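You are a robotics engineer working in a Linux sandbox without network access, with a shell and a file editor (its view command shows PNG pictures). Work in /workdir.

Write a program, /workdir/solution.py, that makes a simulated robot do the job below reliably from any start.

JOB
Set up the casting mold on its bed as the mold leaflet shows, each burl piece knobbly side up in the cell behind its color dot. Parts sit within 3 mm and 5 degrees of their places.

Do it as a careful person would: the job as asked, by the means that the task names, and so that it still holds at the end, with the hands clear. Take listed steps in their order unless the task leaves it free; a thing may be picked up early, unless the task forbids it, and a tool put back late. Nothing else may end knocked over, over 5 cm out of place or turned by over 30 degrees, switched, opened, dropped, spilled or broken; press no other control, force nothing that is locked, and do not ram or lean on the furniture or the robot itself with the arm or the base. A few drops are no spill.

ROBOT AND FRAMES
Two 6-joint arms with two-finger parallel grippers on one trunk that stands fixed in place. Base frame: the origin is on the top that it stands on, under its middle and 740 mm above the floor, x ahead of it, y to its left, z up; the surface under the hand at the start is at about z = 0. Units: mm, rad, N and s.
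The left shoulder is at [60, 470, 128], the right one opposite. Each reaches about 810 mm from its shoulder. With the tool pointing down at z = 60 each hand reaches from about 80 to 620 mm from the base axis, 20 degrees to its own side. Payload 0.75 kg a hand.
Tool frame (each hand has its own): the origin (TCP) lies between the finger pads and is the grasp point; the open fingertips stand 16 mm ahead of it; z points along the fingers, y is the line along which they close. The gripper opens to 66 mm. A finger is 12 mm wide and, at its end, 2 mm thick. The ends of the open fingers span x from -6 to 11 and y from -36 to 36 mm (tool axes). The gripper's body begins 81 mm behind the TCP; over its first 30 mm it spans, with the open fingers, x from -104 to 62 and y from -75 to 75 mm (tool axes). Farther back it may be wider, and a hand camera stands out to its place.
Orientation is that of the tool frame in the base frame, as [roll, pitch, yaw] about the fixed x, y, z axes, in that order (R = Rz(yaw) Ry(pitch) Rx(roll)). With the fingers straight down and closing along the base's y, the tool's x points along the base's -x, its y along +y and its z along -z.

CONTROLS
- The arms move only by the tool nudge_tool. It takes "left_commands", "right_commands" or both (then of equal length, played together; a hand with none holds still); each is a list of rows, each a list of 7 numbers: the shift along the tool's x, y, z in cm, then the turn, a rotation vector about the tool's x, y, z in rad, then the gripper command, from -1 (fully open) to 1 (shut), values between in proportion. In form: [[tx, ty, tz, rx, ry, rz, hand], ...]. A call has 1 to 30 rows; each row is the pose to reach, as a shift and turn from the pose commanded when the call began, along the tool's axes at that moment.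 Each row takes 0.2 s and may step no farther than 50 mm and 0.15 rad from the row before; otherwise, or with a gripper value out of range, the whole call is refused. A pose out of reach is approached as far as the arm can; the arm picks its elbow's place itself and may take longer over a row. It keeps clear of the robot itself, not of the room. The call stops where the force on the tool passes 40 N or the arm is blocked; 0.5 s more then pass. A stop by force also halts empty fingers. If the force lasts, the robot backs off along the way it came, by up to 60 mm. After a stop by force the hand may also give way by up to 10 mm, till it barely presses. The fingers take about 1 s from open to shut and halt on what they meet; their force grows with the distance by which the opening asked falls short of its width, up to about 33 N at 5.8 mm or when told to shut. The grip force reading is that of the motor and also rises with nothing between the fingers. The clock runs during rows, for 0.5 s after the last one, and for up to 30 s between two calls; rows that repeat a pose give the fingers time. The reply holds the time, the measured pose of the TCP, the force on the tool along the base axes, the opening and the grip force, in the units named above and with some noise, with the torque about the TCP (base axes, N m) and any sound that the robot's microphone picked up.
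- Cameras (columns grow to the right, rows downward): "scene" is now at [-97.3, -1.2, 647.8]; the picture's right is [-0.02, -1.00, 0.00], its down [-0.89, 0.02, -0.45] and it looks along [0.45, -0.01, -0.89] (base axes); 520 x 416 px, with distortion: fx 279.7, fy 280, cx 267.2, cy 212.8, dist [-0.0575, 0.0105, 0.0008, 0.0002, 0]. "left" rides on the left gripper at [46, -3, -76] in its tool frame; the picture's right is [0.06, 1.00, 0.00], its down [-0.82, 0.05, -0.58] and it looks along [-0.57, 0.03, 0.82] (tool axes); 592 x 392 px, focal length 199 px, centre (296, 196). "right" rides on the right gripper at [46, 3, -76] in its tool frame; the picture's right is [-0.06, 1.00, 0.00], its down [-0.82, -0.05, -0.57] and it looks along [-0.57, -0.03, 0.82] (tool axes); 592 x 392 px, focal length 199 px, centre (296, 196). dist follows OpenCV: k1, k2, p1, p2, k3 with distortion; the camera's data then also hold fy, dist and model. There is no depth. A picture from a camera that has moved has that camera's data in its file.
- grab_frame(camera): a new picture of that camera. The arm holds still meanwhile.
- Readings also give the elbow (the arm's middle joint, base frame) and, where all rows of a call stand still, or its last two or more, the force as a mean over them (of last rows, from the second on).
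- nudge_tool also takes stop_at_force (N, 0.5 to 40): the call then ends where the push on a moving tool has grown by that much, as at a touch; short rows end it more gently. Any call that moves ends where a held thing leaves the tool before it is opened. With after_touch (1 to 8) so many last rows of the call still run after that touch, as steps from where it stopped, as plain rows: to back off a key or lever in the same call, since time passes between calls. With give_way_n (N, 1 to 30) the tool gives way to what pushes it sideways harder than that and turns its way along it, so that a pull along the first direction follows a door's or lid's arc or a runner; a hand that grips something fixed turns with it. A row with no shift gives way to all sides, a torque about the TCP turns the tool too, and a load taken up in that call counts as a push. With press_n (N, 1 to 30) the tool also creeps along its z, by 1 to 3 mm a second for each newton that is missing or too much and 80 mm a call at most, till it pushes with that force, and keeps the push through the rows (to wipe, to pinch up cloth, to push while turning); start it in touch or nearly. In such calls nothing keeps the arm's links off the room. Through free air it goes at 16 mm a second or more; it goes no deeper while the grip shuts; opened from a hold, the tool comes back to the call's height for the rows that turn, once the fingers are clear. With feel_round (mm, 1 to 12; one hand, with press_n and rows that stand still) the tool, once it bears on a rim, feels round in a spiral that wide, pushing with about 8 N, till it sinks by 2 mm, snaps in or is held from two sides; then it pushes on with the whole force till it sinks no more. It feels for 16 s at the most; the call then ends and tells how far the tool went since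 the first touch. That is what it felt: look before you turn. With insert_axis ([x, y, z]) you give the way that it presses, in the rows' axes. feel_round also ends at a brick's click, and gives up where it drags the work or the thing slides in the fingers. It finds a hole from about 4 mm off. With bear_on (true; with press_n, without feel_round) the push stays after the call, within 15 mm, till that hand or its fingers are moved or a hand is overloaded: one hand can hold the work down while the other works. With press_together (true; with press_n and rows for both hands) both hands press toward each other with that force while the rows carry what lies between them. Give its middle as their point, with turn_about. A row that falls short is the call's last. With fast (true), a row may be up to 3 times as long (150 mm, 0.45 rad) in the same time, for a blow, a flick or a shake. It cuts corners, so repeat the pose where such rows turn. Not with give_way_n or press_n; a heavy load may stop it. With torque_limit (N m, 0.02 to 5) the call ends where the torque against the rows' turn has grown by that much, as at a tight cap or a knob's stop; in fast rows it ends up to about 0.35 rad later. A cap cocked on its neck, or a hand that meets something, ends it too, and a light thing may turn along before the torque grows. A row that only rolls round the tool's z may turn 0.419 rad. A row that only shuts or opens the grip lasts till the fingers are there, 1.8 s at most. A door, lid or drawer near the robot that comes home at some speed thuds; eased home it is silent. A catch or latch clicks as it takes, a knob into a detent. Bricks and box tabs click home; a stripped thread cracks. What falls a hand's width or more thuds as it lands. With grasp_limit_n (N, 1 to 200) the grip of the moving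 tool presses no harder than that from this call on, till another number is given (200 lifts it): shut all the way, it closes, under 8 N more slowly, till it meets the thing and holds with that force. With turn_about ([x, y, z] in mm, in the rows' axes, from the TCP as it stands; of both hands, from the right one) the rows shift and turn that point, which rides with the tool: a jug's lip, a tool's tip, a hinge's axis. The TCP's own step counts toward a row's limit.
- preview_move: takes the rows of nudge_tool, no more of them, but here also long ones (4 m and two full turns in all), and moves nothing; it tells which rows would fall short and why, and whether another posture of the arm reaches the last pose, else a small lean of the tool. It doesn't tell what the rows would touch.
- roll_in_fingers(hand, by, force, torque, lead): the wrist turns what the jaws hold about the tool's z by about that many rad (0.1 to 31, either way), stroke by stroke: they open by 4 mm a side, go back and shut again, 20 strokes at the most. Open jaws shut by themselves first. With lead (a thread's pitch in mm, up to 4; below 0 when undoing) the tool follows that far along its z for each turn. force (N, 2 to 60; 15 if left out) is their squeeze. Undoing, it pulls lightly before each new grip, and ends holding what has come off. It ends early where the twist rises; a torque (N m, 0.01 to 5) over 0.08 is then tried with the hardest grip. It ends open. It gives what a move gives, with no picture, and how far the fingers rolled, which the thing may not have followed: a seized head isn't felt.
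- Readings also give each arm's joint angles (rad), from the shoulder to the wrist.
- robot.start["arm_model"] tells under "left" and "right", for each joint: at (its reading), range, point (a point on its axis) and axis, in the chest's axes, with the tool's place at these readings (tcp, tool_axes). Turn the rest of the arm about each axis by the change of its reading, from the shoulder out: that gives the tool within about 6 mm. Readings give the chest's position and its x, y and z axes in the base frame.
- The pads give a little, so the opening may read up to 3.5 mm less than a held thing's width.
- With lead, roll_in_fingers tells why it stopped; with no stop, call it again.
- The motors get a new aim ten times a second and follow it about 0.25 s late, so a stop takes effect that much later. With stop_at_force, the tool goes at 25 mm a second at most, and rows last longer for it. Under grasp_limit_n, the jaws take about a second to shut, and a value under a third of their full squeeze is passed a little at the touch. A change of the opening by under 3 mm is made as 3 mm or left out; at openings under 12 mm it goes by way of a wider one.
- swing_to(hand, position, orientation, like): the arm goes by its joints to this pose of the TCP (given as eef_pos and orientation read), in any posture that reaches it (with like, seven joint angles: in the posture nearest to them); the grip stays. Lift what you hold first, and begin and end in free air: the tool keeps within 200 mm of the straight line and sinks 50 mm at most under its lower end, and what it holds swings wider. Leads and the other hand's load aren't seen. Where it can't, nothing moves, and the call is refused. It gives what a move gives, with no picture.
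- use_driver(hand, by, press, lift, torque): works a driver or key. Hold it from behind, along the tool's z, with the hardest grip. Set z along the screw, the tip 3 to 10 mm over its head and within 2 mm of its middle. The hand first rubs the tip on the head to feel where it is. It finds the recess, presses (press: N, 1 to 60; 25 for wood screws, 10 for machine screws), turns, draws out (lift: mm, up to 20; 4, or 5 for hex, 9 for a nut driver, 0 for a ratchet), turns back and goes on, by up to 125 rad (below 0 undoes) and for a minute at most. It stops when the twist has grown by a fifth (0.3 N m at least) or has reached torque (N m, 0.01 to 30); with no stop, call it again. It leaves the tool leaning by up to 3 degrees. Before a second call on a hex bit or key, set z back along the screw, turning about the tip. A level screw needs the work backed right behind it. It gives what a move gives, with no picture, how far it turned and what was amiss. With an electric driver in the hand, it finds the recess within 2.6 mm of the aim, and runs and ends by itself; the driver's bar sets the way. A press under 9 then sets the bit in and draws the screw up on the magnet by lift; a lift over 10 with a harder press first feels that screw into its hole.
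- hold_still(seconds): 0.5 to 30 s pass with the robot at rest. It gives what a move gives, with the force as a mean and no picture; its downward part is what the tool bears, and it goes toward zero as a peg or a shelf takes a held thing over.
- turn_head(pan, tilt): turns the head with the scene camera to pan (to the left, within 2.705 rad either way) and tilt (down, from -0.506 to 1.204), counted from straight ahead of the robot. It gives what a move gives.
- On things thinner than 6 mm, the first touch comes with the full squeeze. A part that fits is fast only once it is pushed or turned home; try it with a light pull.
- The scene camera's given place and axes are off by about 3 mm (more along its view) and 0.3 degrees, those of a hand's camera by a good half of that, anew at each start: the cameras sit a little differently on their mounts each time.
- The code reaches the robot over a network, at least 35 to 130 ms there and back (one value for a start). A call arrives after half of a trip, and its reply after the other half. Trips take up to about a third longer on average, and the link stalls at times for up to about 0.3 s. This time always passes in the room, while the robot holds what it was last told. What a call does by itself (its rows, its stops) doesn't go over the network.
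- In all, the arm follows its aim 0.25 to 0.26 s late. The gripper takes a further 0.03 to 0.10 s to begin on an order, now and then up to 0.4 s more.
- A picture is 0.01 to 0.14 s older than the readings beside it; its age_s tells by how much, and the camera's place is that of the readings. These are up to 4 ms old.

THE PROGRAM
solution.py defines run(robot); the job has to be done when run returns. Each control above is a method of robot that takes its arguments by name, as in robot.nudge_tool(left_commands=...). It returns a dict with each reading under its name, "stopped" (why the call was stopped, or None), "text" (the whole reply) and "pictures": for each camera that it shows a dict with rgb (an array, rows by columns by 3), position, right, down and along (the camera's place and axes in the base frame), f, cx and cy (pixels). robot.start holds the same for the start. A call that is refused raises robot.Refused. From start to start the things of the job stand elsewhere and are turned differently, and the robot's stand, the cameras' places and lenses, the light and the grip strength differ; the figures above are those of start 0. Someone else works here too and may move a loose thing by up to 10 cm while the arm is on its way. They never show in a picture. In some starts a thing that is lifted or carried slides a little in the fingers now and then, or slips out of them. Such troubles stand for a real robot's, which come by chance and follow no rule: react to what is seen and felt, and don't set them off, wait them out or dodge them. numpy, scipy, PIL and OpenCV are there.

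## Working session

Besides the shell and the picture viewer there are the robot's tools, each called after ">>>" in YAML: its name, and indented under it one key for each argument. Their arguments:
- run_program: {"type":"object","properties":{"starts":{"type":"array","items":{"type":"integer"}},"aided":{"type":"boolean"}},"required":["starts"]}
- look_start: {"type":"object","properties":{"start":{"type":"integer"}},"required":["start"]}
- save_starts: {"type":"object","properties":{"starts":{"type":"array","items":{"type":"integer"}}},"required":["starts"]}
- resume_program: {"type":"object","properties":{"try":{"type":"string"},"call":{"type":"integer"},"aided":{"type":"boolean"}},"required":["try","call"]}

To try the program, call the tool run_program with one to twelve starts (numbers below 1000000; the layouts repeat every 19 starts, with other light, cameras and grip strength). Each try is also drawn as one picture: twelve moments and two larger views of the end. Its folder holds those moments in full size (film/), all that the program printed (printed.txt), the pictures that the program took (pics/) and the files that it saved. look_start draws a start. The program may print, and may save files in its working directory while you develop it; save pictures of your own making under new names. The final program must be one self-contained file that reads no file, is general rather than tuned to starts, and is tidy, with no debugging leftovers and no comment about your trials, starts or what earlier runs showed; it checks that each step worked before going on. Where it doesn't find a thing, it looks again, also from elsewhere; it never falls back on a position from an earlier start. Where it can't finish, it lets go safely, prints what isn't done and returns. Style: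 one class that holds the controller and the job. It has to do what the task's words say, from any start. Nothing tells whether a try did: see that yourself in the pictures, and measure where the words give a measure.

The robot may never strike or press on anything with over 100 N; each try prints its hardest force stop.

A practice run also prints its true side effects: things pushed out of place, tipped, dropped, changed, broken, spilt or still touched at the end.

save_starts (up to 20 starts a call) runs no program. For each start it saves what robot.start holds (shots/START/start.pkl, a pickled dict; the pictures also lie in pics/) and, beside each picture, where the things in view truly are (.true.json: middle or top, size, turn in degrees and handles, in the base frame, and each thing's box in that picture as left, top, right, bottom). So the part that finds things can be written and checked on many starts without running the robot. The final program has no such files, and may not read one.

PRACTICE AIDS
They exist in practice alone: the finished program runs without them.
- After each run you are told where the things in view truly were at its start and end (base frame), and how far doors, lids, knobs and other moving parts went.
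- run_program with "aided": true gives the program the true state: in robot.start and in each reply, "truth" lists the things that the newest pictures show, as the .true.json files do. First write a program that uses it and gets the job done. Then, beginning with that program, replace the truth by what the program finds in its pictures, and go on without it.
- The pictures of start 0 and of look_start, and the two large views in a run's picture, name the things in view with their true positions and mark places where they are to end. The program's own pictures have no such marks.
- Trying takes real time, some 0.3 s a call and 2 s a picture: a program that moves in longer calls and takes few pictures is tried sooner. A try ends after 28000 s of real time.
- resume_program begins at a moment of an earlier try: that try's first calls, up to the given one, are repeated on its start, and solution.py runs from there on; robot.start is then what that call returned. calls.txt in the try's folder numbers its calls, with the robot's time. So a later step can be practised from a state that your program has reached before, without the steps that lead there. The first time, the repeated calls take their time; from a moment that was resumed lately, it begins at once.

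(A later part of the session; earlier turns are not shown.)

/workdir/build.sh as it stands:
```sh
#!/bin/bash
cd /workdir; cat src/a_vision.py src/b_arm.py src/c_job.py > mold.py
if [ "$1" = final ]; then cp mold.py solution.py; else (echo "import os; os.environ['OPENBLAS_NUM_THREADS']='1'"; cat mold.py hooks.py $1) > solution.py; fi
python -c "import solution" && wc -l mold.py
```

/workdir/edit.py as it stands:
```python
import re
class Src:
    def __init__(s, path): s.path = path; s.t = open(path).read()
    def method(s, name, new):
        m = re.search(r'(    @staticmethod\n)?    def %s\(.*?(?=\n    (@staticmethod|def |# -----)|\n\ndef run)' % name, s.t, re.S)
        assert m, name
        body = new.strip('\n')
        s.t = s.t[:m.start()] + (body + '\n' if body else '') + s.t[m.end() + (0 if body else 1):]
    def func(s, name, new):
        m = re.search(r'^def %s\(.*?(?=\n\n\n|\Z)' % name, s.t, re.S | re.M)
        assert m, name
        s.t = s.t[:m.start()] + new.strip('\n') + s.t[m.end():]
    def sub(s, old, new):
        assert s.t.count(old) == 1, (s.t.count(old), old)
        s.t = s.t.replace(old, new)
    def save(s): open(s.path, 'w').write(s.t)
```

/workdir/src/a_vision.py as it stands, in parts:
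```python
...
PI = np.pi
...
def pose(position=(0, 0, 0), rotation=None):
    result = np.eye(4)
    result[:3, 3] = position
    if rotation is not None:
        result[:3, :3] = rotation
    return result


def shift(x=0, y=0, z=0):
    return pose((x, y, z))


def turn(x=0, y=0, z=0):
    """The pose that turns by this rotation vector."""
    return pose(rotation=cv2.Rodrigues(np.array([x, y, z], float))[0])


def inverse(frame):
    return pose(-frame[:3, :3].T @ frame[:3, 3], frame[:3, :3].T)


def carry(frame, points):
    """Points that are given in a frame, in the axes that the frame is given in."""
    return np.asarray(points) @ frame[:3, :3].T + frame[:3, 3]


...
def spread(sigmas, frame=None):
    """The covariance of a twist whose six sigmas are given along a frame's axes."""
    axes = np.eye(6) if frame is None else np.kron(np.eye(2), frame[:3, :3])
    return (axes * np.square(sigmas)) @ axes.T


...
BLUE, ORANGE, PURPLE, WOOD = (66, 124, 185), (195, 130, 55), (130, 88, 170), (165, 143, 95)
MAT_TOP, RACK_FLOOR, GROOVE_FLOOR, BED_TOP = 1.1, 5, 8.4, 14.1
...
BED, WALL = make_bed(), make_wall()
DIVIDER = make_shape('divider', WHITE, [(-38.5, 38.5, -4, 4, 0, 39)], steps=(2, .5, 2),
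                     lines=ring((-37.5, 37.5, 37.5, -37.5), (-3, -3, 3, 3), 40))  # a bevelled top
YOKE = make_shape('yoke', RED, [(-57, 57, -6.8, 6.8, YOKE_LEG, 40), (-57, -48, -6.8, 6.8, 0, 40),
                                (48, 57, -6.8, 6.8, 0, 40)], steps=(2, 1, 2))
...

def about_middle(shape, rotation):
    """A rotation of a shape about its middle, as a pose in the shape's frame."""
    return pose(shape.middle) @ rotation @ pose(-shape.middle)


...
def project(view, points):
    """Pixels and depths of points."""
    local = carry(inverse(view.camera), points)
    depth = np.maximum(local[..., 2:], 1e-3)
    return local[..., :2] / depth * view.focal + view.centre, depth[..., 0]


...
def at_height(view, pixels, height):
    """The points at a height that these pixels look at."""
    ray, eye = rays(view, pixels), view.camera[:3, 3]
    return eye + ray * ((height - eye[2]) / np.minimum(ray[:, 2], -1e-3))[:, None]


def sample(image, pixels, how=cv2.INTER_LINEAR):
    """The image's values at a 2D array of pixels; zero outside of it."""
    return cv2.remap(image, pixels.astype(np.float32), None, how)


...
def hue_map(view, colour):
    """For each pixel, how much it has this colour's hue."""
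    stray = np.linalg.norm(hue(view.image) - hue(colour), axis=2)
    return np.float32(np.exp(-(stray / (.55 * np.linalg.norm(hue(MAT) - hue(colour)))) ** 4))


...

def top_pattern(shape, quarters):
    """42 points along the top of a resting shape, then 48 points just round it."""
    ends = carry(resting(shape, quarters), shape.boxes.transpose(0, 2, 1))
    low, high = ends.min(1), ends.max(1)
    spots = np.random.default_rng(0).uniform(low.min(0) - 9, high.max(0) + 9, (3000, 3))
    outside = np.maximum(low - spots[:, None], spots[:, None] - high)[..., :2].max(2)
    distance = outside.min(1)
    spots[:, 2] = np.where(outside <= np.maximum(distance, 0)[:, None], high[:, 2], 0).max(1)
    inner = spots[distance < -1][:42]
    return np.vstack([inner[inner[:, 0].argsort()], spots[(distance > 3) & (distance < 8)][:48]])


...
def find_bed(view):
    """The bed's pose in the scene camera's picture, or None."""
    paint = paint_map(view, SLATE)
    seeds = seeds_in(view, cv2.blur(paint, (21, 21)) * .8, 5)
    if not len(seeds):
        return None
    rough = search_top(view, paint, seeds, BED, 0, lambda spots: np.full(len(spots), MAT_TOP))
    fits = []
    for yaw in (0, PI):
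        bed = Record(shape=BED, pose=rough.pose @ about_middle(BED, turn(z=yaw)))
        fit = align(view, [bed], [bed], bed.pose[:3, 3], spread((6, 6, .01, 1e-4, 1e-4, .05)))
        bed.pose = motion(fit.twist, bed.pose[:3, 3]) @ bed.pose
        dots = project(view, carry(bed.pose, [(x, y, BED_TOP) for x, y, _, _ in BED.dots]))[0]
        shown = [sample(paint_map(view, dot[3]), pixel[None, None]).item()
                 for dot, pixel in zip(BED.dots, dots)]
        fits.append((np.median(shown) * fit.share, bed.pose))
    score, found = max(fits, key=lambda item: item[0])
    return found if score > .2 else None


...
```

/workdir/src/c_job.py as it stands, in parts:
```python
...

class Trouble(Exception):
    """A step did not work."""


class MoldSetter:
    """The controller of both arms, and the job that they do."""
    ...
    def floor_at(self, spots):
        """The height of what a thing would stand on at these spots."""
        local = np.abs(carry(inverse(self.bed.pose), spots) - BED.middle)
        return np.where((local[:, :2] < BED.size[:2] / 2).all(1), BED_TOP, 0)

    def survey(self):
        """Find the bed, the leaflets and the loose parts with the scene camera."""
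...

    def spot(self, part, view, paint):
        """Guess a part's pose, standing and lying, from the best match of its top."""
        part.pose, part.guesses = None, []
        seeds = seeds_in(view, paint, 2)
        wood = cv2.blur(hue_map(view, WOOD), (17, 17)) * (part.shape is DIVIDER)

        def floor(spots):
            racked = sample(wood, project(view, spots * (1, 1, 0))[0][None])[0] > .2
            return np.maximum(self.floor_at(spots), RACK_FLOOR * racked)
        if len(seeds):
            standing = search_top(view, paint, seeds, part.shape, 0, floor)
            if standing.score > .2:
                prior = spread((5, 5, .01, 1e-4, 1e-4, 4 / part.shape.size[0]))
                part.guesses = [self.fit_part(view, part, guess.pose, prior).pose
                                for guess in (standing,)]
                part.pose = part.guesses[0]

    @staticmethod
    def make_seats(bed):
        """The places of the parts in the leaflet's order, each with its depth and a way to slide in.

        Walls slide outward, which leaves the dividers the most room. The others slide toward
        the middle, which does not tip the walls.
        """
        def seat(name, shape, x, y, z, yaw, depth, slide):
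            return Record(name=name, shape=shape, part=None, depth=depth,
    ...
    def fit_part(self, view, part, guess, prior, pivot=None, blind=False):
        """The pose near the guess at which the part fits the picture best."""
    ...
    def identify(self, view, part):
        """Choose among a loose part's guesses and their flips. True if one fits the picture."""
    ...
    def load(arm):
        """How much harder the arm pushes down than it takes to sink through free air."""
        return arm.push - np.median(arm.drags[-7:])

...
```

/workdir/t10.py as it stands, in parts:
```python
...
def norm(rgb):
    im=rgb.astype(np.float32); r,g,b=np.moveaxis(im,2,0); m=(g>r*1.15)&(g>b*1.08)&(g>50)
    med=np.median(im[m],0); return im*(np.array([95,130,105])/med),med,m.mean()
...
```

```bash
cd /workdir && cp -r src keep/src_020
python - <<'E'
from edit import Src
s=Src('src/a_vision.py')
s.func('resting','''
def resting(shape, rest):
    """The shape on the plane z = 0, turned from upright by one of the RESTS."""
    return shift(z=np.abs(rest[2, :3]) @ shape.size / 2) @ rest @ pose(-shape.middle)
''')
s.sub('''def about_middle(''','''UPRIGHT, LYING, ON_END = turn(), turn(x=PI / 2), turn(y=PI / 2)
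RESTS = (UPRIGHT, LYING, inverse(LYING), ON_END, inverse(ON_END), LYING @ LYING)


def about_middle(''')
s.sub("def top_pattern(shape, quarters):","def top_pattern(shape, rest):")
s.sub("carry(resting(shape, quarters), shape.boxes","carry(resting(shape, rest), shape.boxes")
s.func('search_top','''
def search_top(view, paint, seeds, shape, rest, floor_at):
    """The best score and pose of a resting shape whose top is centred on one of the seeds."""
    placed, pattern = resting(shape, rest), top_pattern(shape, rest)
    height = carry(placed, shape.corners)[:, 2].max()
    floor = floor_at(at_height(view, seeds, height + BED_TOP))
    feet = at_height(view, seeds, height + floor) - (0, 0, height)
    lopsided = shape is YOKE and rest is LYING
    best = Record(score=-2, pose=None)
    for yaw in np.arange(0, 2 * PI if lopsided else PI, 5 / shape.size[0]):
        seen = sample(paint, project(view, feet[:, None] + carry(turn(z=yaw), pattern))[0])
        thirds = seen[:, :42].reshape(-1, 3, 14).mean(2)
        scores = (thirds.min(1) + thirds.mean(1)) / 2 - seen[:, 42:].mean(1)
        if scores.max() > best.score:
            best = Record(score=scores.max(), pose=pose(feet[scores.argmax()]) @ turn(z=yaw) @ placed)
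    return best
''')
s.func('seeds_in','''
def seeds_in(view, paint):
    """A sample of the pixels of this paint that look at where the arms work."""
    pixels = np.argwhere(paint > .45)[:, ::-1].astype(float)
    spots = at_height(view, pixels, 30)
    pixels = pixels[(spots[:, 0] > -40) & (spots[:, 0] < 680) & (np.abs(spots[:, 1]) < 530)]
    return np.random.default_rng(0).permutation(pixels)[:1200]
''')
s.sub("cv2.blur(paint, (21, 21)) * .8, 5)","cv2.blur(paint, (21, 21)) * .8)")
s.sub("seeds, BED, 0, lambda","seeds, BED, UPRIGHT, lambda")
s.save()

s=Src('src/c_job.py')
s.method('spot','''
    def spot(self, part, view, paint):
        """Find a loose part roughly by its top, with a guess for each way that it may rest there."""
        shape, seeds = part.shape, seeds_in(view, paint)
        wood = cv2.blur(hue_map(view, WOOD), (17, 17)) * (shape is DIVIDER)

        def floor(spots):
            racked = sample(wood, project(view, spots * (1, 1, 0))[0][None])[0] > .2
            return np.maximum(self.floor_at(spots), RACK_FLOOR * racked)

        def matches(among):
            found = [search_top(view, paint, among, shape, rest, floor)
                     for rest in (UPRIGHT, LYING, ON_END)[:2 + (shape.kind == 'burl')]]
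            return sorted(found, key=lambda match: -match.score - UPB * match.pose[2, 2])
        part.pose, part.guesses = None, []
        best = matches(seeds)[0] if len(seeds) else None
        if best and best.score > .2:
            middle = carry(best.pose, shape.middle)
            away = np.linalg.norm(at_height(view, seeds, middle[2]) - middle, axis=1)
            prior = spread((5, 5, .01, 1e-4, 1e-4, 4 / shape.size[0]))
            part.guesses = [self.fit_part(view, part, match.pose, prior).pose
                            for match in matches(seeds[away < away.min() + 25])]
            part.pose = part.guesses[0]
            part.score = best.score
''')
s.sub("class Trouble(","UPB = .15\n\n\nclass Trouble(")
s.save()
E
./build.sh final; cat > t27.py <<'E'
"""scene spotting on the 19 starts (all upright) and on the falls"""
import sys, pickle, json, glob, numpy as np, cv2, mold as M
cv2.setNumThreads(1)
class R:
    def __init__(s,pic): s.pic=pic
    def turn_head(s,**k): pass
    def grab_frame(s,camera): return {'pictures':{'scene':s.pic}}
def job(pic):
    j=M.MoldSetter.__new__(M.MoldSetter); j.robot=R(pic); j.arms=[]; j.bed=None; j.decoys=[]; j.seats=[]
    j.parts=[M.Record(shape=sh,pose=None,guesses=[],seat=None,troubles=0) for sh in [M.WALL]*2+[M.DIVIDER]*4+M.BURLS+[M.YOKE]*2]; return j
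def show(j,truth):
    out=[]
    for p in j.parts:
        if p.pose is None: out.append(p.shape.kind[0]+':none'); continue
        m=M.carry(p.pose,p.shape.middle)
        c=[t for t in truth if p.shape.kind in t['name'] and 'holder' not in t['name'] and 'centre' in t]
        t=min(c,key=lambda t:np.linalg.norm(np.array(t['centre'])[:2]-m[:2])); d=np.linalg.norm(np.array(t['centre'])[:2]-m[:2])
        up=p.pose[2,2]>.7
        out.append(f"{p.shape.kind[0]}{d:.0f}"+('' if up and t['tilt']==0 else f"[{'U' if up else 'L'}/{t['tilt']}]"))
    return ' '.join(out)
if __name__=='__main__':
  for run in sys.argv[1:]:
    st,log=pickle.load(open(f'runs/{run}/log.pkl','rb'))
    sc=[r for n,k,r in log if n=='grab_frame' and k['camera']=='scene']
    for r in (sc[1::2] if run.startswith('021') else sc[:1]):
        j=job(r['pictures']['scene']); j.survey(); print(run, show(j,r['truth']))
E
export OPENBLAS_NUM_THREADS=1; time (python t27.py 017_start{1,4,5,7} 018_start{8,9,10,11} 020_start{0,12,13,14,15,16} > tmp/a.txt & python t27.py 021_start{8,10,16} > tmp/b.txt; wait); cat tmp/a.txt tmp/b.txt
```

```text
1315 mold.py
017_start1 w4 w6 d5 d4 d4 d3 b5 b5 b5 y6 y6
017_start4 w7 w9 d7 d8 d8 d8 b11 b9 b9 y12 y9
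017_start5 w6 w7 d4 d5 d5 d5 b6 b6 b5 y7 y6
017_start7 w4 w5 d5 d4 d4 d3 b4 b4 b4 y3 y3
018_start8 w3 w2 d4 d5 d5 d6 b5 b5 b5 y3 y3
018_start9 w4 w2 d4 d4 d4 d4 b5 b6 b5 y2 y4
018_start10 w2 w2 d4 d3 d4 d3 b3 b3 b2 y2 y1
018_start11 w1 w4 d2 d1 d3 d3 b4 b3 b3 y3 y3
020_start0 w4 w4 d3 d3 d3 d3 b3 b3 b3 y5 y5
020_start12 w1 w1 d2 d1 d2 d2 b3 b4 b1 y1 y0
020_start13 w4 w4 d3 d3 d3 d3 b2 b1 b2 y6 y4
020_start14 w3 w2 d5 d4 d6 d6 b6 b6 b5 y1 y0
020_start15 w3 w3 d4 d4 d4 d5 b5 b5 b5 y2 y3
020_start16 w5 w4 d3 d1 d1 d1 b2 b1 b3 y5 y5
021_start8 w4[L/90] w2 d5 d5 d5 d6 b5 b5 b5 y3 y3
021_start8 w4[L/90] w2[L/90] d12 d4 d5 d6 b5 b5 b5 y3 y3
021_start8 w4[L/90] w2[L/90] d6[L/99] d6 d12 d5[L/90] b5 b5 b5 y3 y3
021_start8 w4[L/90] w2[L/90] d6[L/99] d5[L/90] d14[U/120] d13[L/120] b1[U/90] b6 b5 y3 y3
021_start8 w4[L/90] w2[L/90] d6[L/99] d14[U/120] d13[L/120] d22[U/120] b5[U/90] b4[U/90] b5[U/82] y3 y3
021_start8 w4[L/90] w2[L/90] d6[L/99] d14[U/120] d13[L/120] d23[U/120] b5[U/90] b4[U/90] b5[U/82] y27[U/90] y38[U/90]
021_start10 w2 w1 d4 d3 d3 d4 b3 b3 b2 y2 y1
021_start10 w1 w3[L/90] d8 d3 d4 d3 b3 b3 b2 y2 y1
021_start10 w3[L/90] w1 d8 d7 d3 d4[L/88] b3 b3 b2 y2 y1
021_start10 w1 w3[L/90] d8 d9 d2 d6[L/89] b4[L/90] b3 b2 y2 y1
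021_start16 w4 w4[L/90] d3 d1 d1 d1 b2 b1 b3 y5 y5
021_start16 w4[L/90] w5[L/90] d1 d1[U/10] d1 d3[U/10] b2 b1 b3 y5 y5
021_start16 w4[L/90] w5[L/90] d10[L/90] d7[U/60] d3[U/10] d15[U/45] b2 b1 b3 y5 y5
021_start16 w4[L/90] w5[L/90] d10[L/90] d8[U/60] d3[U/10] d23[U/45] b6[U/90] b2 b2 y5 y5
021_start16 w4[L/90] w5[L/90] d10[L/90] d8[U/60] d3[U/10] d16[U/45] b6[U/90] b2 b15[U/90] y5 y31[U/90]
real	1m37.691s
user	2m49.053s
sys	0m7.856s
```

```bash
cd /workdir && ls && wc -l src/*.py && cat src/a_vision.py
```

```text
__pycache__
ba.py
build.sh
crop.py
dev0.py
e1.py
e2.py
e3.py
e4.py
e5.py
e6.py
edit.py
hooks.py
keep
kin0.py
mold.py
mont.py
pics
plot.py
replay.py
res.sh
runs
seg.sh
shots
slides.py
solution.py
src
start0
sumry.sh
t1.py
t10.py
t11.py
t12.py
t13.py
t14.py
t15.py
t16.py
t17.py
t18.py
t19.py
t2.py
t20.py
t21.py
t22.py
t23.py
t24.py
t25.py
t26.py
t27.py
t3.py
t4.py
t5.py
t6.py
t7.py
t8.py
t9.py
tmp
vis0.py
x_drop.py
x_fall.py
zoom.py
  479 src/a_vision.py
   88 src/b_arm.py
  748 src/c_job.py
 1315 total
"""Set up the casting mold: two walls, four dividers, three burl pieces, two yokes.

The scene camera finds the parts roughly. The hand cameras fit box models of the bed and the
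parts to the edges in their pictures; each view of the bed also calibrates that arm. A part is
measured in the fingers, steered over its seat, felt into it and checked there by a picture.
Lengths are in mm, angles in rad, and poses are 4 x 4 matrices in the base frame.
"""
from types import SimpleNamespace as Record

import cv2
import numpy as np
from scipy.spatial.transform import Rotation

PI = np.pi
HANDS = ('left', 'right')


# ------------------------------------------------------------------ poses

def pose(position=(0, 0, 0), rotation=None):
    result = np.eye(4)
    result[:3, 3] = position
    if rotation is not None:
        result[:3, :3] = rotation
    return result


def shift(x=0, y=0, z=0):
    return pose((x, y, z))


def turn(x=0, y=0, z=0):
    """The pose that turns by this rotation vector."""
    return pose(rotation=cv2.Rodrigues(np.array([x, y, z], float))[0])


def inverse(frame):
    return pose(-frame[:3, :3].T @ frame[:3, 3], frame[:3, :3].T)


def carry(frame, points):
    """Points that are given in a frame, in the axes that the frame is given in."""
    return np.asarray(points) @ frame[:3, :3].T + frame[:3, 3]


def motion(twist, pivot=(0, 0, 0)):
    """The rigid motion that turns by twist[3:] about the pivot and shifts by twist[:3]."""
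    return pose(np.add(pivot, twist[:3])) @ turn(*twist[3:]) @ pose(np.negative(pivot))


def offset(frame, origin):
    """The twist about its own origin that takes one pose (origin) to another (frame)."""
    rotation = Rotation.from_matrix(frame[:3, :3] @ origin[:3, :3].T)
    return np.r_[frame[:3, 3] - origin[:3, 3], rotation.as_rotvec()]


def spread(sigmas, frame=None):
    """The covariance of a twist whose six sigmas are given along a frame's axes."""
    axes = np.eye(6) if frame is None else np.kron(np.eye(2), frame[:3, :3])
    return (axes * np.square(sigmas)) @ axes.T


# ------------------------------------------------------------------ the things of the job

MAT, SLATE, WHITE, RED = (95, 130, 105), (72, 75, 80), (225, 239, 242), (190, 70, 55)
BLUE, ORANGE, PURPLE, WOOD = (66, 124, 185), (195, 130, 55), (130, 88, 170), (165, 143, 95)
MAT_TOP, RACK_FLOOR, GROOVE_FLOOR, BED_TOP = 1.1, 5, 8.4, 14.1
WALL_Y, SLOT_X, CELL_X, NOTCH_X = 41, (-57, -19, 19, 57), (-38, 0, 38), 73
WALL_HEIGHT, NOTCH_FLOOR, YOKE_LEG = 46, 41, 23


def creases(boxes):
    """The ends of the creases of a union of boxes."""
    grid = [np.unique(boxes[:, axis]) for axis in range(3)]
    cells = np.stack(np.meshgrid(*[(g[1:] + g[:-1]) / 2 for g in grid], indexing='ij'), -1)
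    cells = cells[..., None, :]
    solid = np.pad(((cells > boxes[..., 0]) & (cells < boxes[..., 1])).all(-1).any(-1), 1)
    lines = []
    for a, b, c in ((0, 1, 2), (1, 2, 0), (2, 0, 1)):
        bend = np.diff(np.diff(solid.transpose(a, b, c).astype(int), axis=1), axis=2) != 0
        for j, k in zip(*np.nonzero(bend.any(0))):
            for ends in grid[a][np.flatnonzero(np.diff(bend[:, j, k]))].reshape(-1, 2):
                line = np.zeros((2, 3))
                line[:, a], line[:, b], line[:, c] = ends, grid[b][j], grid[c][k]
                lines.append(line)
    return lines


def ring(x, y, z):
    """The sides of a level polygon with these corners."""
    corners = np.c_[x, y, np.full(len(x), z)]
    return list(zip(corners, np.roll(corners, 1, axis=0)))


def make_shape(kind, colour, boxes, dots=(), lines=(), steps=(2, 2, 2), rough=0):
    """A model made of boxes, long along its x and standing on its z = 0, with dots on top.

    Its creases and the further lines are sampled at a step that depends on their direction.
    Its top may be rough by so many mm.
    """
    boxes = np.array(boxes, float).reshape(-1, 3, 2)
    low, high = boxes[..., 0].min(0), boxes[..., 1].max(0)
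    lines = creases(boxes) + list(lines)
    angles = np.linspace(0, 2 * PI, 32, endpoint=False)
    for x, y, radius, _ in dots:
        lines += ring(x + radius * np.cos(angles), y + radius * np.sin(angles), high[2] + .4)
    points, directions = [], []
    for first, last in lines:
        length = np.linalg.norm(last - first)
        direction = (last - first) / length
        step = steps[np.abs(direction).argmax()]
        count = max(1, int((length - 1) / step))
        points += [(first + last) / 2 + (k - (count - 1) / 2) * step * direction for k in range(count)]
        directions += [direction] * count
    corners = np.array([(x, y, z) for x in (low[0], high[0]) for y in (low[1], high[1])
                        for z in (low[2], high[2])])
    points = np.array(points)
    return Record(kind=kind, colour=np.array(colour, float), boxes=boxes, dots=dots,
                  points=points, directions=np.array(directions), corners=corners,
                  slack=rough * (points[:, 2] > high[2] - 3), size=high - low, middle=(low + high) / 2)


def make_bed():
    lands = ((-75, -WALL_Y - 6.5), (-WALL_Y + 6.5, WALL_Y - 6.5), (WALL_Y + 6.5, 70))
    boxes = [(-110, 110, -75, 70, MAT_TOP, GROOVE_FLOOR)]
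    boxes += [(-110, 110, *land, MAT_TOP, BED_TOP) for land in lands]
    boxes += [(*end, -75, 70, MAT_TOP, BED_TOP) for end in ((-110, -85.5), (85.5, 110))]
    dots = [(x, -62, 8, colour) for x, colour in zip(CELL_X, (BLUE, ORANGE, PURPLE))]
    return make_shape('bed', SLATE, boxes, dots, steps=(3, 3, 3))


def make_wall():
    """The slots are in the wall's +y face."""
    inner, outer = NOTCH_X - 7.5, NOTCH_X + 7.5
    cuts = [-85, -outer, -inner, *(x + s for x in SLOT_X for s in (-4.5, 4.5)), inner, outer, 85]
    boxes = [(*land, -6, 6, 0, WALL_HEIGHT) for land in np.reshape(cuts, (-1, 2))]
    boxes += [(-inner, inner, -6, 2, 0, WALL_HEIGHT), (-85, -inner, -6, 6, 0, NOTCH_FLOOR),
              (inner, 85, -6, 6, 0, NOTCH_FLOOR)]
    return make_shape('wall', WHITE, boxes)


BED, WALL = make_bed(), make_wall()
DIVIDER = make_shape('divider', WHITE, [(-38.5, 38.5, -4, 4, 0, 39)], steps=(2, .5, 2),
                     lines=ring((-37.5, 37.5, 37.5, -37.5), (-3, -3, 3, 3), 40))  # a bevelled top
YOKE = make_shape('yoke', RED, [(-57, 57, -6.8, 6.8, YOKE_LEG, 40), (-57, -48, -6.8, 6.8, 0, 40),
                                (48, 57, -6.8, 6.8, 0, 40)], steps=(2, 1, 2))
BURLS = [make_shape('burl', colour, [(-29, 29, -12.5, 12.5, 0, 31)], rough=1)
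         for colour in (BLUE, ORANGE, PURPLE)]


UPRIGHT, LYING, ON_END = turn(), turn(x=PI / 2), turn(y=PI / 2)
RESTS = (UPRIGHT, LYING, inverse(LYING), ON_END, inverse(ON_END), LYING @ LYING)


def about_middle(shape, rotation):
    """A rotation of a shape about its middle, as a pose in the shape's frame."""
    return pose(shape.middle) @ rotation @ pose(-shape.middle)


def resting(shape, rest):
    """The shape on the plane z = 0, turned from upright by one of the RESTS."""
    return shift(z=np.abs(rest[2, :3]) @ shape.size / 2) @ rest @ pose(-shape.middle)


# ------------------------------------------------------------------ pictures

def hue(rgb):
    light = np.log(np.maximum(rgb, 8))
    return light[..., ::2] - light[..., 1:2]


def make_view(picture):
    """A picture without distortion and colour cast, with its camera's pose as it is read."""
    lens = np.array([[picture['f'], 0, picture['cx']],
                     [0, picture.get('fy', picture['f']), picture['cy']], [0, 0, 1]], float)
    rgb = picture['rgb']
    if 'dist' in picture:
        rgb = cv2.undistort(rgb, lens, np.array(picture['dist'], float))
    else:
        lens[:2, 2] -= .5
    image = rgb.astype(np.float32)
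    red, green, blue = image.transpose(2, 0, 1)
    mat = (green > 1.15 * red) & (green > 1.08 * blue) & (green > 60)
    if mat.sum() > 1500:
        image *= (MAT / np.median(image[mat], axis=0)).astype(np.float32)
    axes = np.array([picture['right'], picture['down'], picture['along']]).T
    return Record(image=image, focal=np.diag(lens)[:2], centre=lens[:2, 2],
                  camera=pose(picture['position'], Rotation.from_matrix(axes).as_matrix()),
                  clear=np.ones(image.shape[:2], np.float32), only=None)


def mask_fingers(view, gap):
    """Mark the part of a hand camera's picture that the fingers cover."""
    shut = np.array([(0, 152), (-85, 189), (-132, 184), (-180, 215), (-195, 310), (-330, 395),
                     (-42, 395), (-31, 370), (-2, 190)])
    wide = np.array([(-69, 148), (-235, 184), (-297, 177), (-380, 200), (-400, 310), (-500, 395),
                     (-183, 395), (-135, 340), (-67, 170)])
    outline = shut + (wide - shut) * gap / 66
    cover = np.zeros(view.clear.shape, np.uint8)
    for side in (1, -1):
        cv2.fillPoly(cover, [np.int32(outline * (side, 1) + (view.centre[0], 0))], 1)
    dark = cv2.GaussianBlur(view.image.max(2), (0, 0), 1) < 80
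    cover = cv2.erode(cover, np.ones((17, 17))) | (cv2.dilate(cover, np.ones((27, 27))) & dark)
    view.clear = 1 - cv2.dilate(cover, np.ones((3, 3))).astype(np.float32)


def project(view, points):
    """Pixels and depths of points."""
    local = carry(inverse(view.camera), points)
    depth = np.maximum(local[..., 2:], 1e-3)
    return local[..., :2] / depth * view.focal + view.centre, depth[..., 0]


def rays(view, pixels):
    local = np.c_[(pixels - view.centre) / view.focal, np.ones(len(pixels))]
    return local @ view.camera[:3, :3].T


def at_height(view, pixels, height):
    """The points at a height that these pixels look at."""
    ray, eye = rays(view, pixels), view.camera[:3, 3]
    return eye + ray * ((height - eye[2]) / np.minimum(ray[:, 2], -1e-3))[:, None]


def sample(image, pixels, how=cv2.INTER_LINEAR):
    """The image's values at a 2D array of pixels; zero outside of it."""
    return cv2.remap(image, pixels.astype(np.float32), None, how)


def trace(view, pixels, bodies):
    """Depth and expected colour at these pixels."""
    ray = rays(view, pixels)
    depth, colour = np.full(len(ray), 1e6), np.tile(np.array(MAT, float), (len(ray), 1))
    for body in bodies:
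        outline, ahead = project(view, carry(body.pose, body.shape.corners))
        near = np.arange(len(ray))
        if ahead.min() > 1:
            near = near[((pixels >= outline.min(0)) & (pixels <= outline.max(0))).all(1)]
        eye = carry(inverse(body.pose), view.camera[:3, 3])
        local = ray[near] @ body.pose[:3, :3] + 1e-9
        low, high = ((body.shape.boxes[..., k] - eye).T[:, :, None] / local.T[:, None]
                     for k in (0, 1))
        entry = np.minimum(low, high)
        inside = entry.max(0)
        inside[(inside > np.maximum(low, high).min(0)) | (inside < 0)] = 2e6
        hit = np.flatnonzero(inside.min(0) < depth[near])
        box = inside[:, hit].argmin(0)
        depth[near[hit]] = inside[box, hit]
        upward = np.abs(body.pose[2, entry[:, box, hit].argmax(0)])
        colour[near[hit]] = body.shape.colour * (.55 + .45 * upward[:, None])
        spot = eye + local[hit] * inside[box, hit, None]
        for x, y, radius, paint in body.shape.dots:
            colour[near[hit[np.hypot(spot[:, 0] - x, spot[:, 1] - y) < radius]]] = paint
        if view.only:
            colour[near[hit]] = body.shape.colour if body.shape is view.only else MAT
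    return depth, colour


def visible_edges(view, targets, bodies, blind=False):
    """The targets' crease points that should show as a clean step of colour.

    Blind, all points in sight are given, and no step is foretold for them.
    """
    points = np.vstack([carry(t.pose, t.shape.points) for t in targets])
    points[:, 2] = np.maximum(points[:, 2], MAT_TOP)
    along = np.vstack([t.shape.directions @ t.pose[:3, :3].T for t in targets])
    pixels, depth = project(view, points)
    blur = np.hypot(1, np.hstack([t.shape.slack for t in targets]) * view.focal[0] / depth)
    tangent = project(view, points + .1 * along)[0] - pixels
    length = np.linalg.norm(tangent, axis=1)
    inside = (pixels > 3).all(1) & (pixels < np.array(view.clear.shape[::-1]) - 4).all(1)
    keep = np.flatnonzero(inside & (depth > 15) & (length * depth > .02 * view.focal[0]))
    keep = keep[trace(view, pixels[keep], bodies)[0] > depth[keep] - 1.5]
    normals = tangent[keep, ::-1] * (1, -1) / length[keep, None]
    if blind:
        return Record(points=points[keep], pixels=pixels[keep], normals=normals, blur=blur[keep],
                      contrast=None)
    across = pixels[keep] + np.array([-2.2, -.3, .3, 2.2])[:, None, None] * normals
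    colours = trace(view, across.reshape(-1, 2), bodies)[1].reshape(4, -1, 3)
    steps = np.diff(colours, axis=0)
    size = np.linalg.norm(steps, axis=2)
    column, row = across.round().astype(int).transpose(2, 0, 1)
    good = (size[1] > 20) & (size[0] < 10) & (size[2] < 10) & view.clear[row, column].all(0)
    keep = keep[good]
    return Record(points=points[keep], pixels=pixels[keep], normals=normals[good], blur=blur[keep],
                  contrast=steps[1, good],
                  tint=np.linalg.norm(hue(colours[2, good]) - hue(colours[1, good]), axis=1))


def edge_finder(view, edges, reach):
    """A function from shifts along the edges' normals to the way left to the nearest real edge.

    Both are counted in units of the edges' blur.
    """
    ticks = np.arange(-2 * reach - 3, 2 * reach + 4) / 2
    line = edges.pixels[:, None] + ticks[:, None] * edges.normals[:, None]
    side = edges.normals[:, None, ::-1] * (1, -1)
    profile = sum(sample(view.image, line + k * side, cv2.INTER_CUBIC) for k in (-1, 0, 1)) / 3
    if edges.contrast is None:
        step = np.linalg.norm(profile[:, 3:-1] - profile[:, 1:-3], axis=2)
        real = step[:, 1:-1] > 12
    else:
        change = profile[:, 4:] - profile[:, :-4]
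        expected = np.linalg.norm(edges.contrast, axis=1)[:, None]
        step = np.einsum('nsc,nc->ns', change, edges.contrast / expected)
        clear, hues = sample(view.clear, line) > .5, hue(profile)
        tint = np.linalg.norm(hues[:, 6:] - hues[:, :-6], axis=2)
        real = ((step > np.maximum(.2 * expected, .6 * np.linalg.norm(change, axis=2)))[:, 1:-1]
                & (tint >= .22 * edges.tint[:, None]) & clear[:, 5:-1] & clear[:, 1:-5])
    before, here, after = step[:, :-2], step[:, 1:-1], step[:, 2:]
    peak = real & (here >= before) & (here > after)
    ticks = ticks[3:-3]
    place = ticks + .25 * (before - after) / np.minimum(before - 2 * here + after, -1e-6)
    left = np.maximum.accumulate(np.where(peak, place, -1e3), axis=1)
    right = np.minimum.accumulate(np.where(peak, place, 1e3)[:, ::-1], axis=1)[:, ::-1]
    nearest = np.where(ticks - left < right - ticks, left, right)
    rows = np.arange(len(nearest))

    def way_left(shifts):
        columns = np.clip(2 * (shifts * edges.blur + reach) + .5, 0, 4 * reach).astype(int)
        return nearest[rows, columns] / edges.blur - shifts
    return way_left


def align(view, targets, bodies, pivot, prior, noise=.7, blind=False):
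    """The twist about the pivot that lays the targets' edges on those of the picture.

    prior is the covariance of that twist. The result holds the twist, its covariance, and how
    many edge points were expected and matched.
    """
    stiffness = np.linalg.inv(prior)
    twist, moved = np.zeros(6), Record(**vars(view))
    for limit in (45, 6, 3):
        moved.camera = inverse(motion(twist, pivot)) @ view.camera
        edges = visible_edges(moved, targets, bodies, blind)
        if len(edges.pixels) < 10:
            return Record(twist=np.zeros(6), spread=prior, expected=0, matched=0, share=0)
        local = carry(inverse(moved.camera), edges.points)
        pull = edges.normals * view.focal / local[:, 2:]
        pull = np.c_[pull, -(pull * local[:, :2]).sum(1) / local[:, 2]] @ moved.camera[:3, :3].T
        jacobian = np.c_[pull, np.cross(edges.points - pivot, pull)]
        sigma = np.sqrt(np.einsum('ni,ij,nj->n', jacobian, prior, jacobian))
        reach = int(np.clip(3.5 * np.percentile(sigma, 80) + 2, 3, limit))
        way_left = edge_finder(moved, edges, reach + int(2 * edges.blur.max() - 2))
        jacobian /= edges.blur[:, None]
        steps = np.zeros((1, 6))
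        if reach > 6:
            draws = np.random.default_rng(0).multivariate_normal(twist, 2 * prior, 60 * reach)
            votes = np.exp(-np.square(way_left(draws @ jacobian.T) / (1 + reach / 8))).sum(1)
            steps = np.vstack([steps, draws[np.argsort(-votes)[:12]]])
        for width in np.geomspace(1 + reach / 5, .8, 7):
            miss = way_left(steps @ jacobian.T)
            weighted = jacobian.T / (noise * (1 + np.square(miss / width)))[:, None] ** 2
            hessian = weighted @ jacobian + stiffness
            force = weighted @ miss[..., None] - stiffness @ (twist + steps)[..., None]
            steps = steps + np.linalg.solve(hessian, force)[..., 0]
        matched = np.exp(-np.square(way_left(steps @ jacobian.T) / 1.2)).sum(1)
        total = twist + steps
        best = np.argmax(matched - .5 * np.einsum('ni,ij,nj->n', total, stiffness, total))
        twist = total[best]
    return Record(twist=twist, spread=np.linalg.inv(hessian[best]), expected=len(edges.pixels),
                  matched=matched[best], share=matched[best] / len(edges.pixels))


def hue_map(view, colour):
    """For each pixel, how much it has this colour's hue."""
    stray = np.linalg.norm(hue(view.image) - hue(colour), axis=2)
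    return np.float32(np.exp(-(stray / (.55 * np.linalg.norm(hue(MAT) - hue(colour)))) ** 4))


def paint_map(view, colour):
    """For each pixel, how much it looks like a lit top face of this colour on the mat."""
    axis = np.subtract(colour, MAT)
    share = (view.image - np.float32(MAT)) @ axis / (axis @ axis)
    return np.float32(np.clip(np.minimum(share, 2.4 - share), 0, 1) * hue_map(view, colour))


def stencil(view, shape):
    """The view with this shape's hue painted flat, and all else as bare mat."""
    cover = cv2.GaussianBlur(cv2.medianBlur(hue_map(view, shape.colour), 3), (0, 0), .6)
    image = np.float32(MAT + cover[..., None] * (shape.colour - MAT))
    return Record(**{**vars(view), 'image': image, 'only': shape})


def silhouette(view, body):
    """A mask of the body's bounding box in the picture."""
    mask = np.zeros(view.clear.shape, np.uint8)
    pixels = project(view, carry(body.pose, body.shape.corners))[0].clip(-5e3, 5e3)
    return cv2.fillConvexPoly(mask, cv2.convexHull(np.int32(pixels.round())), 1)


def hue_share(view, body, bodies):
    """How much of what should be seen of a body has the body's hue."""
    pixels = np.argwhere(silhouette(view, body) * view.clear > .5)[::5, ::-1]
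    others = [other for other in bodies if other is not body]
    column, row = pixels[trace(view, pixels, [body])[0] < trace(view, pixels, others)[0]].T
    return hue_map(view, body.shape.colour)[row, column].sum() / (len(row) + 5)


def top_pattern(shape, rest):
    """42 points along the top of a resting shape, then 48 points just round it."""
    ends = carry(resting(shape, rest), shape.boxes.transpose(0, 2, 1))
    low, high = ends.min(1), ends.max(1)
    spots = np.random.default_rng(0).uniform(low.min(0) - 9, high.max(0) + 9, (3000, 3))
    outside = np.maximum(low - spots[:, None], spots[:, None] - high)[..., :2].max(2)
    distance = outside.min(1)
    spots[:, 2] = np.where(outside <= np.maximum(distance, 0)[:, None], high[:, 2], 0).max(1)
    inner = spots[distance < -1][:42]
    return np.vstack([inner[inner[:, 0].argsort()], spots[(distance > 3) & (distance < 8)][:48]])


def search_top(view, paint, seeds, shape, rest, floor_at):
    """The best score and pose of a resting shape whose top is centred on one of the seeds."""
    placed, pattern = resting(shape, rest), top_pattern(shape, rest)
    height = carry(placed, shape.corners)[:, 2].max()
    floor = floor_at(at_height(view, seeds, height + BED_TOP))
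    feet = at_height(view, seeds, height + floor) - (0, 0, height)
    lopsided = shape is YOKE and rest is LYING
    best = Record(score=-2, pose=None)
    for yaw in np.arange(0, 2 * PI if lopsided else PI, 5 / shape.size[0]):
        seen = sample(paint, project(view, feet[:, None] + carry(turn(z=yaw), pattern))[0])
        thirds = seen[:, :42].reshape(-1, 3, 14).mean(2)
        scores = (thirds.min(1) + thirds.mean(1)) / 2 - seen[:, 42:].mean(1)
        if scores.max() > best.score:
            best = Record(score=scores.max(), pose=pose(feet[scores.argmax()]) @ turn(z=yaw) @ placed)
    return best


def seeds_in(view, paint):
    """A sample of the pixels of this paint that look at where the arms work."""
    pixels = np.argwhere(paint > .45)[:, ::-1].astype(float)
    spots = at_height(view, pixels, 30)
    pixels = pixels[(spots[:, 0] > -40) & (spots[:, 0] < 680) & (np.abs(spots[:, 1]) < 530)]
    return np.random.default_rng(0).permutation(pixels)[:1200]


def find_bed(view):
    """The bed's pose in the scene camera's picture, or None."""
    paint = paint_map(view, SLATE)
    seeds = seeds_in(view, cv2.blur(paint, (21, 21)) * .8)
    if not len(seeds):
        return None
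    rough = search_top(view, paint, seeds, BED, UPRIGHT, lambda spots: np.full(len(spots), MAT_TOP))
    fits = []
    for yaw in (0, PI):
        bed = Record(shape=BED, pose=rough.pose @ about_middle(BED, turn(z=yaw)))
        fit = align(view, [bed], [bed], bed.pose[:3, 3], spread((6, 6, .01, 1e-4, 1e-4, .05)))
        bed.pose = motion(fit.twist, bed.pose[:3, 3]) @ bed.pose
        dots = project(view, carry(bed.pose, [(x, y, BED_TOP) for x, y, _, _ in BED.dots]))[0]
        shown = [sample(paint_map(view, dot[3]), pixel[None, None]).item()
                 for dot, pixel in zip(BED.dots, dots)]
        fits.append((np.median(shown) * fit.share, bed.pose))
    score, found = max(fits, key=lambda item: item[0])
    return found if score > .2 else None


def find_leaflets(view):
    """A mask of the big white sheets, and the foot line of the nearest one as two points."""
    white = np.uint8(paint_map(view, WHITE) > .4)
    _, labels, stats, middles = cv2.connectedComponentsWithStats(white)
    sheets, feet = np.zeros_like(white), []
    for label in 1 + np.flatnonzero(stats[1:, cv2.CC_STAT_AREA] > 1500):
        pixels = np.argwhere(labels == label)[:, ::-1]
        if at_height(view, pixels.astype(float), 0)[:, 0].max() < 750:
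            continue
        lowest = np.array([(u, pixels[pixels[:, 0] == u, 1].max() + .5)
                           for u in np.unique(pixels[:, 0])])
        spots = at_height(view, lowest, 0)[:, :2]
        first, second = np.random.default_rng(0).choice(spots, (2, 300))
        normals = (second - first)[:, ::-1] * (1, -1) + 1e-6
        normals /= np.linalg.norm(normals, axis=1)[:, None]
        normals *= np.sign(normals[:, :1])
        behind = np.einsum('kni,ki->kn', spots - first[:, None], normals)
        best = ((np.abs(behind) < 5).sum(1) * (normals[:, 0] > .5)).argmax()
        ends = spots[np.abs(behind[best]) < 5][[0, -1]]
        pixels = pixels[(at_height(view, pixels, 0)[:, :2] - first[best]) @ normals[best] > -4]
        cv2.fillConvexPoly(sheets, cv2.convexHull(np.int32(pixels)), 1)
        feet.append(ends)
    return sheets, feet
```

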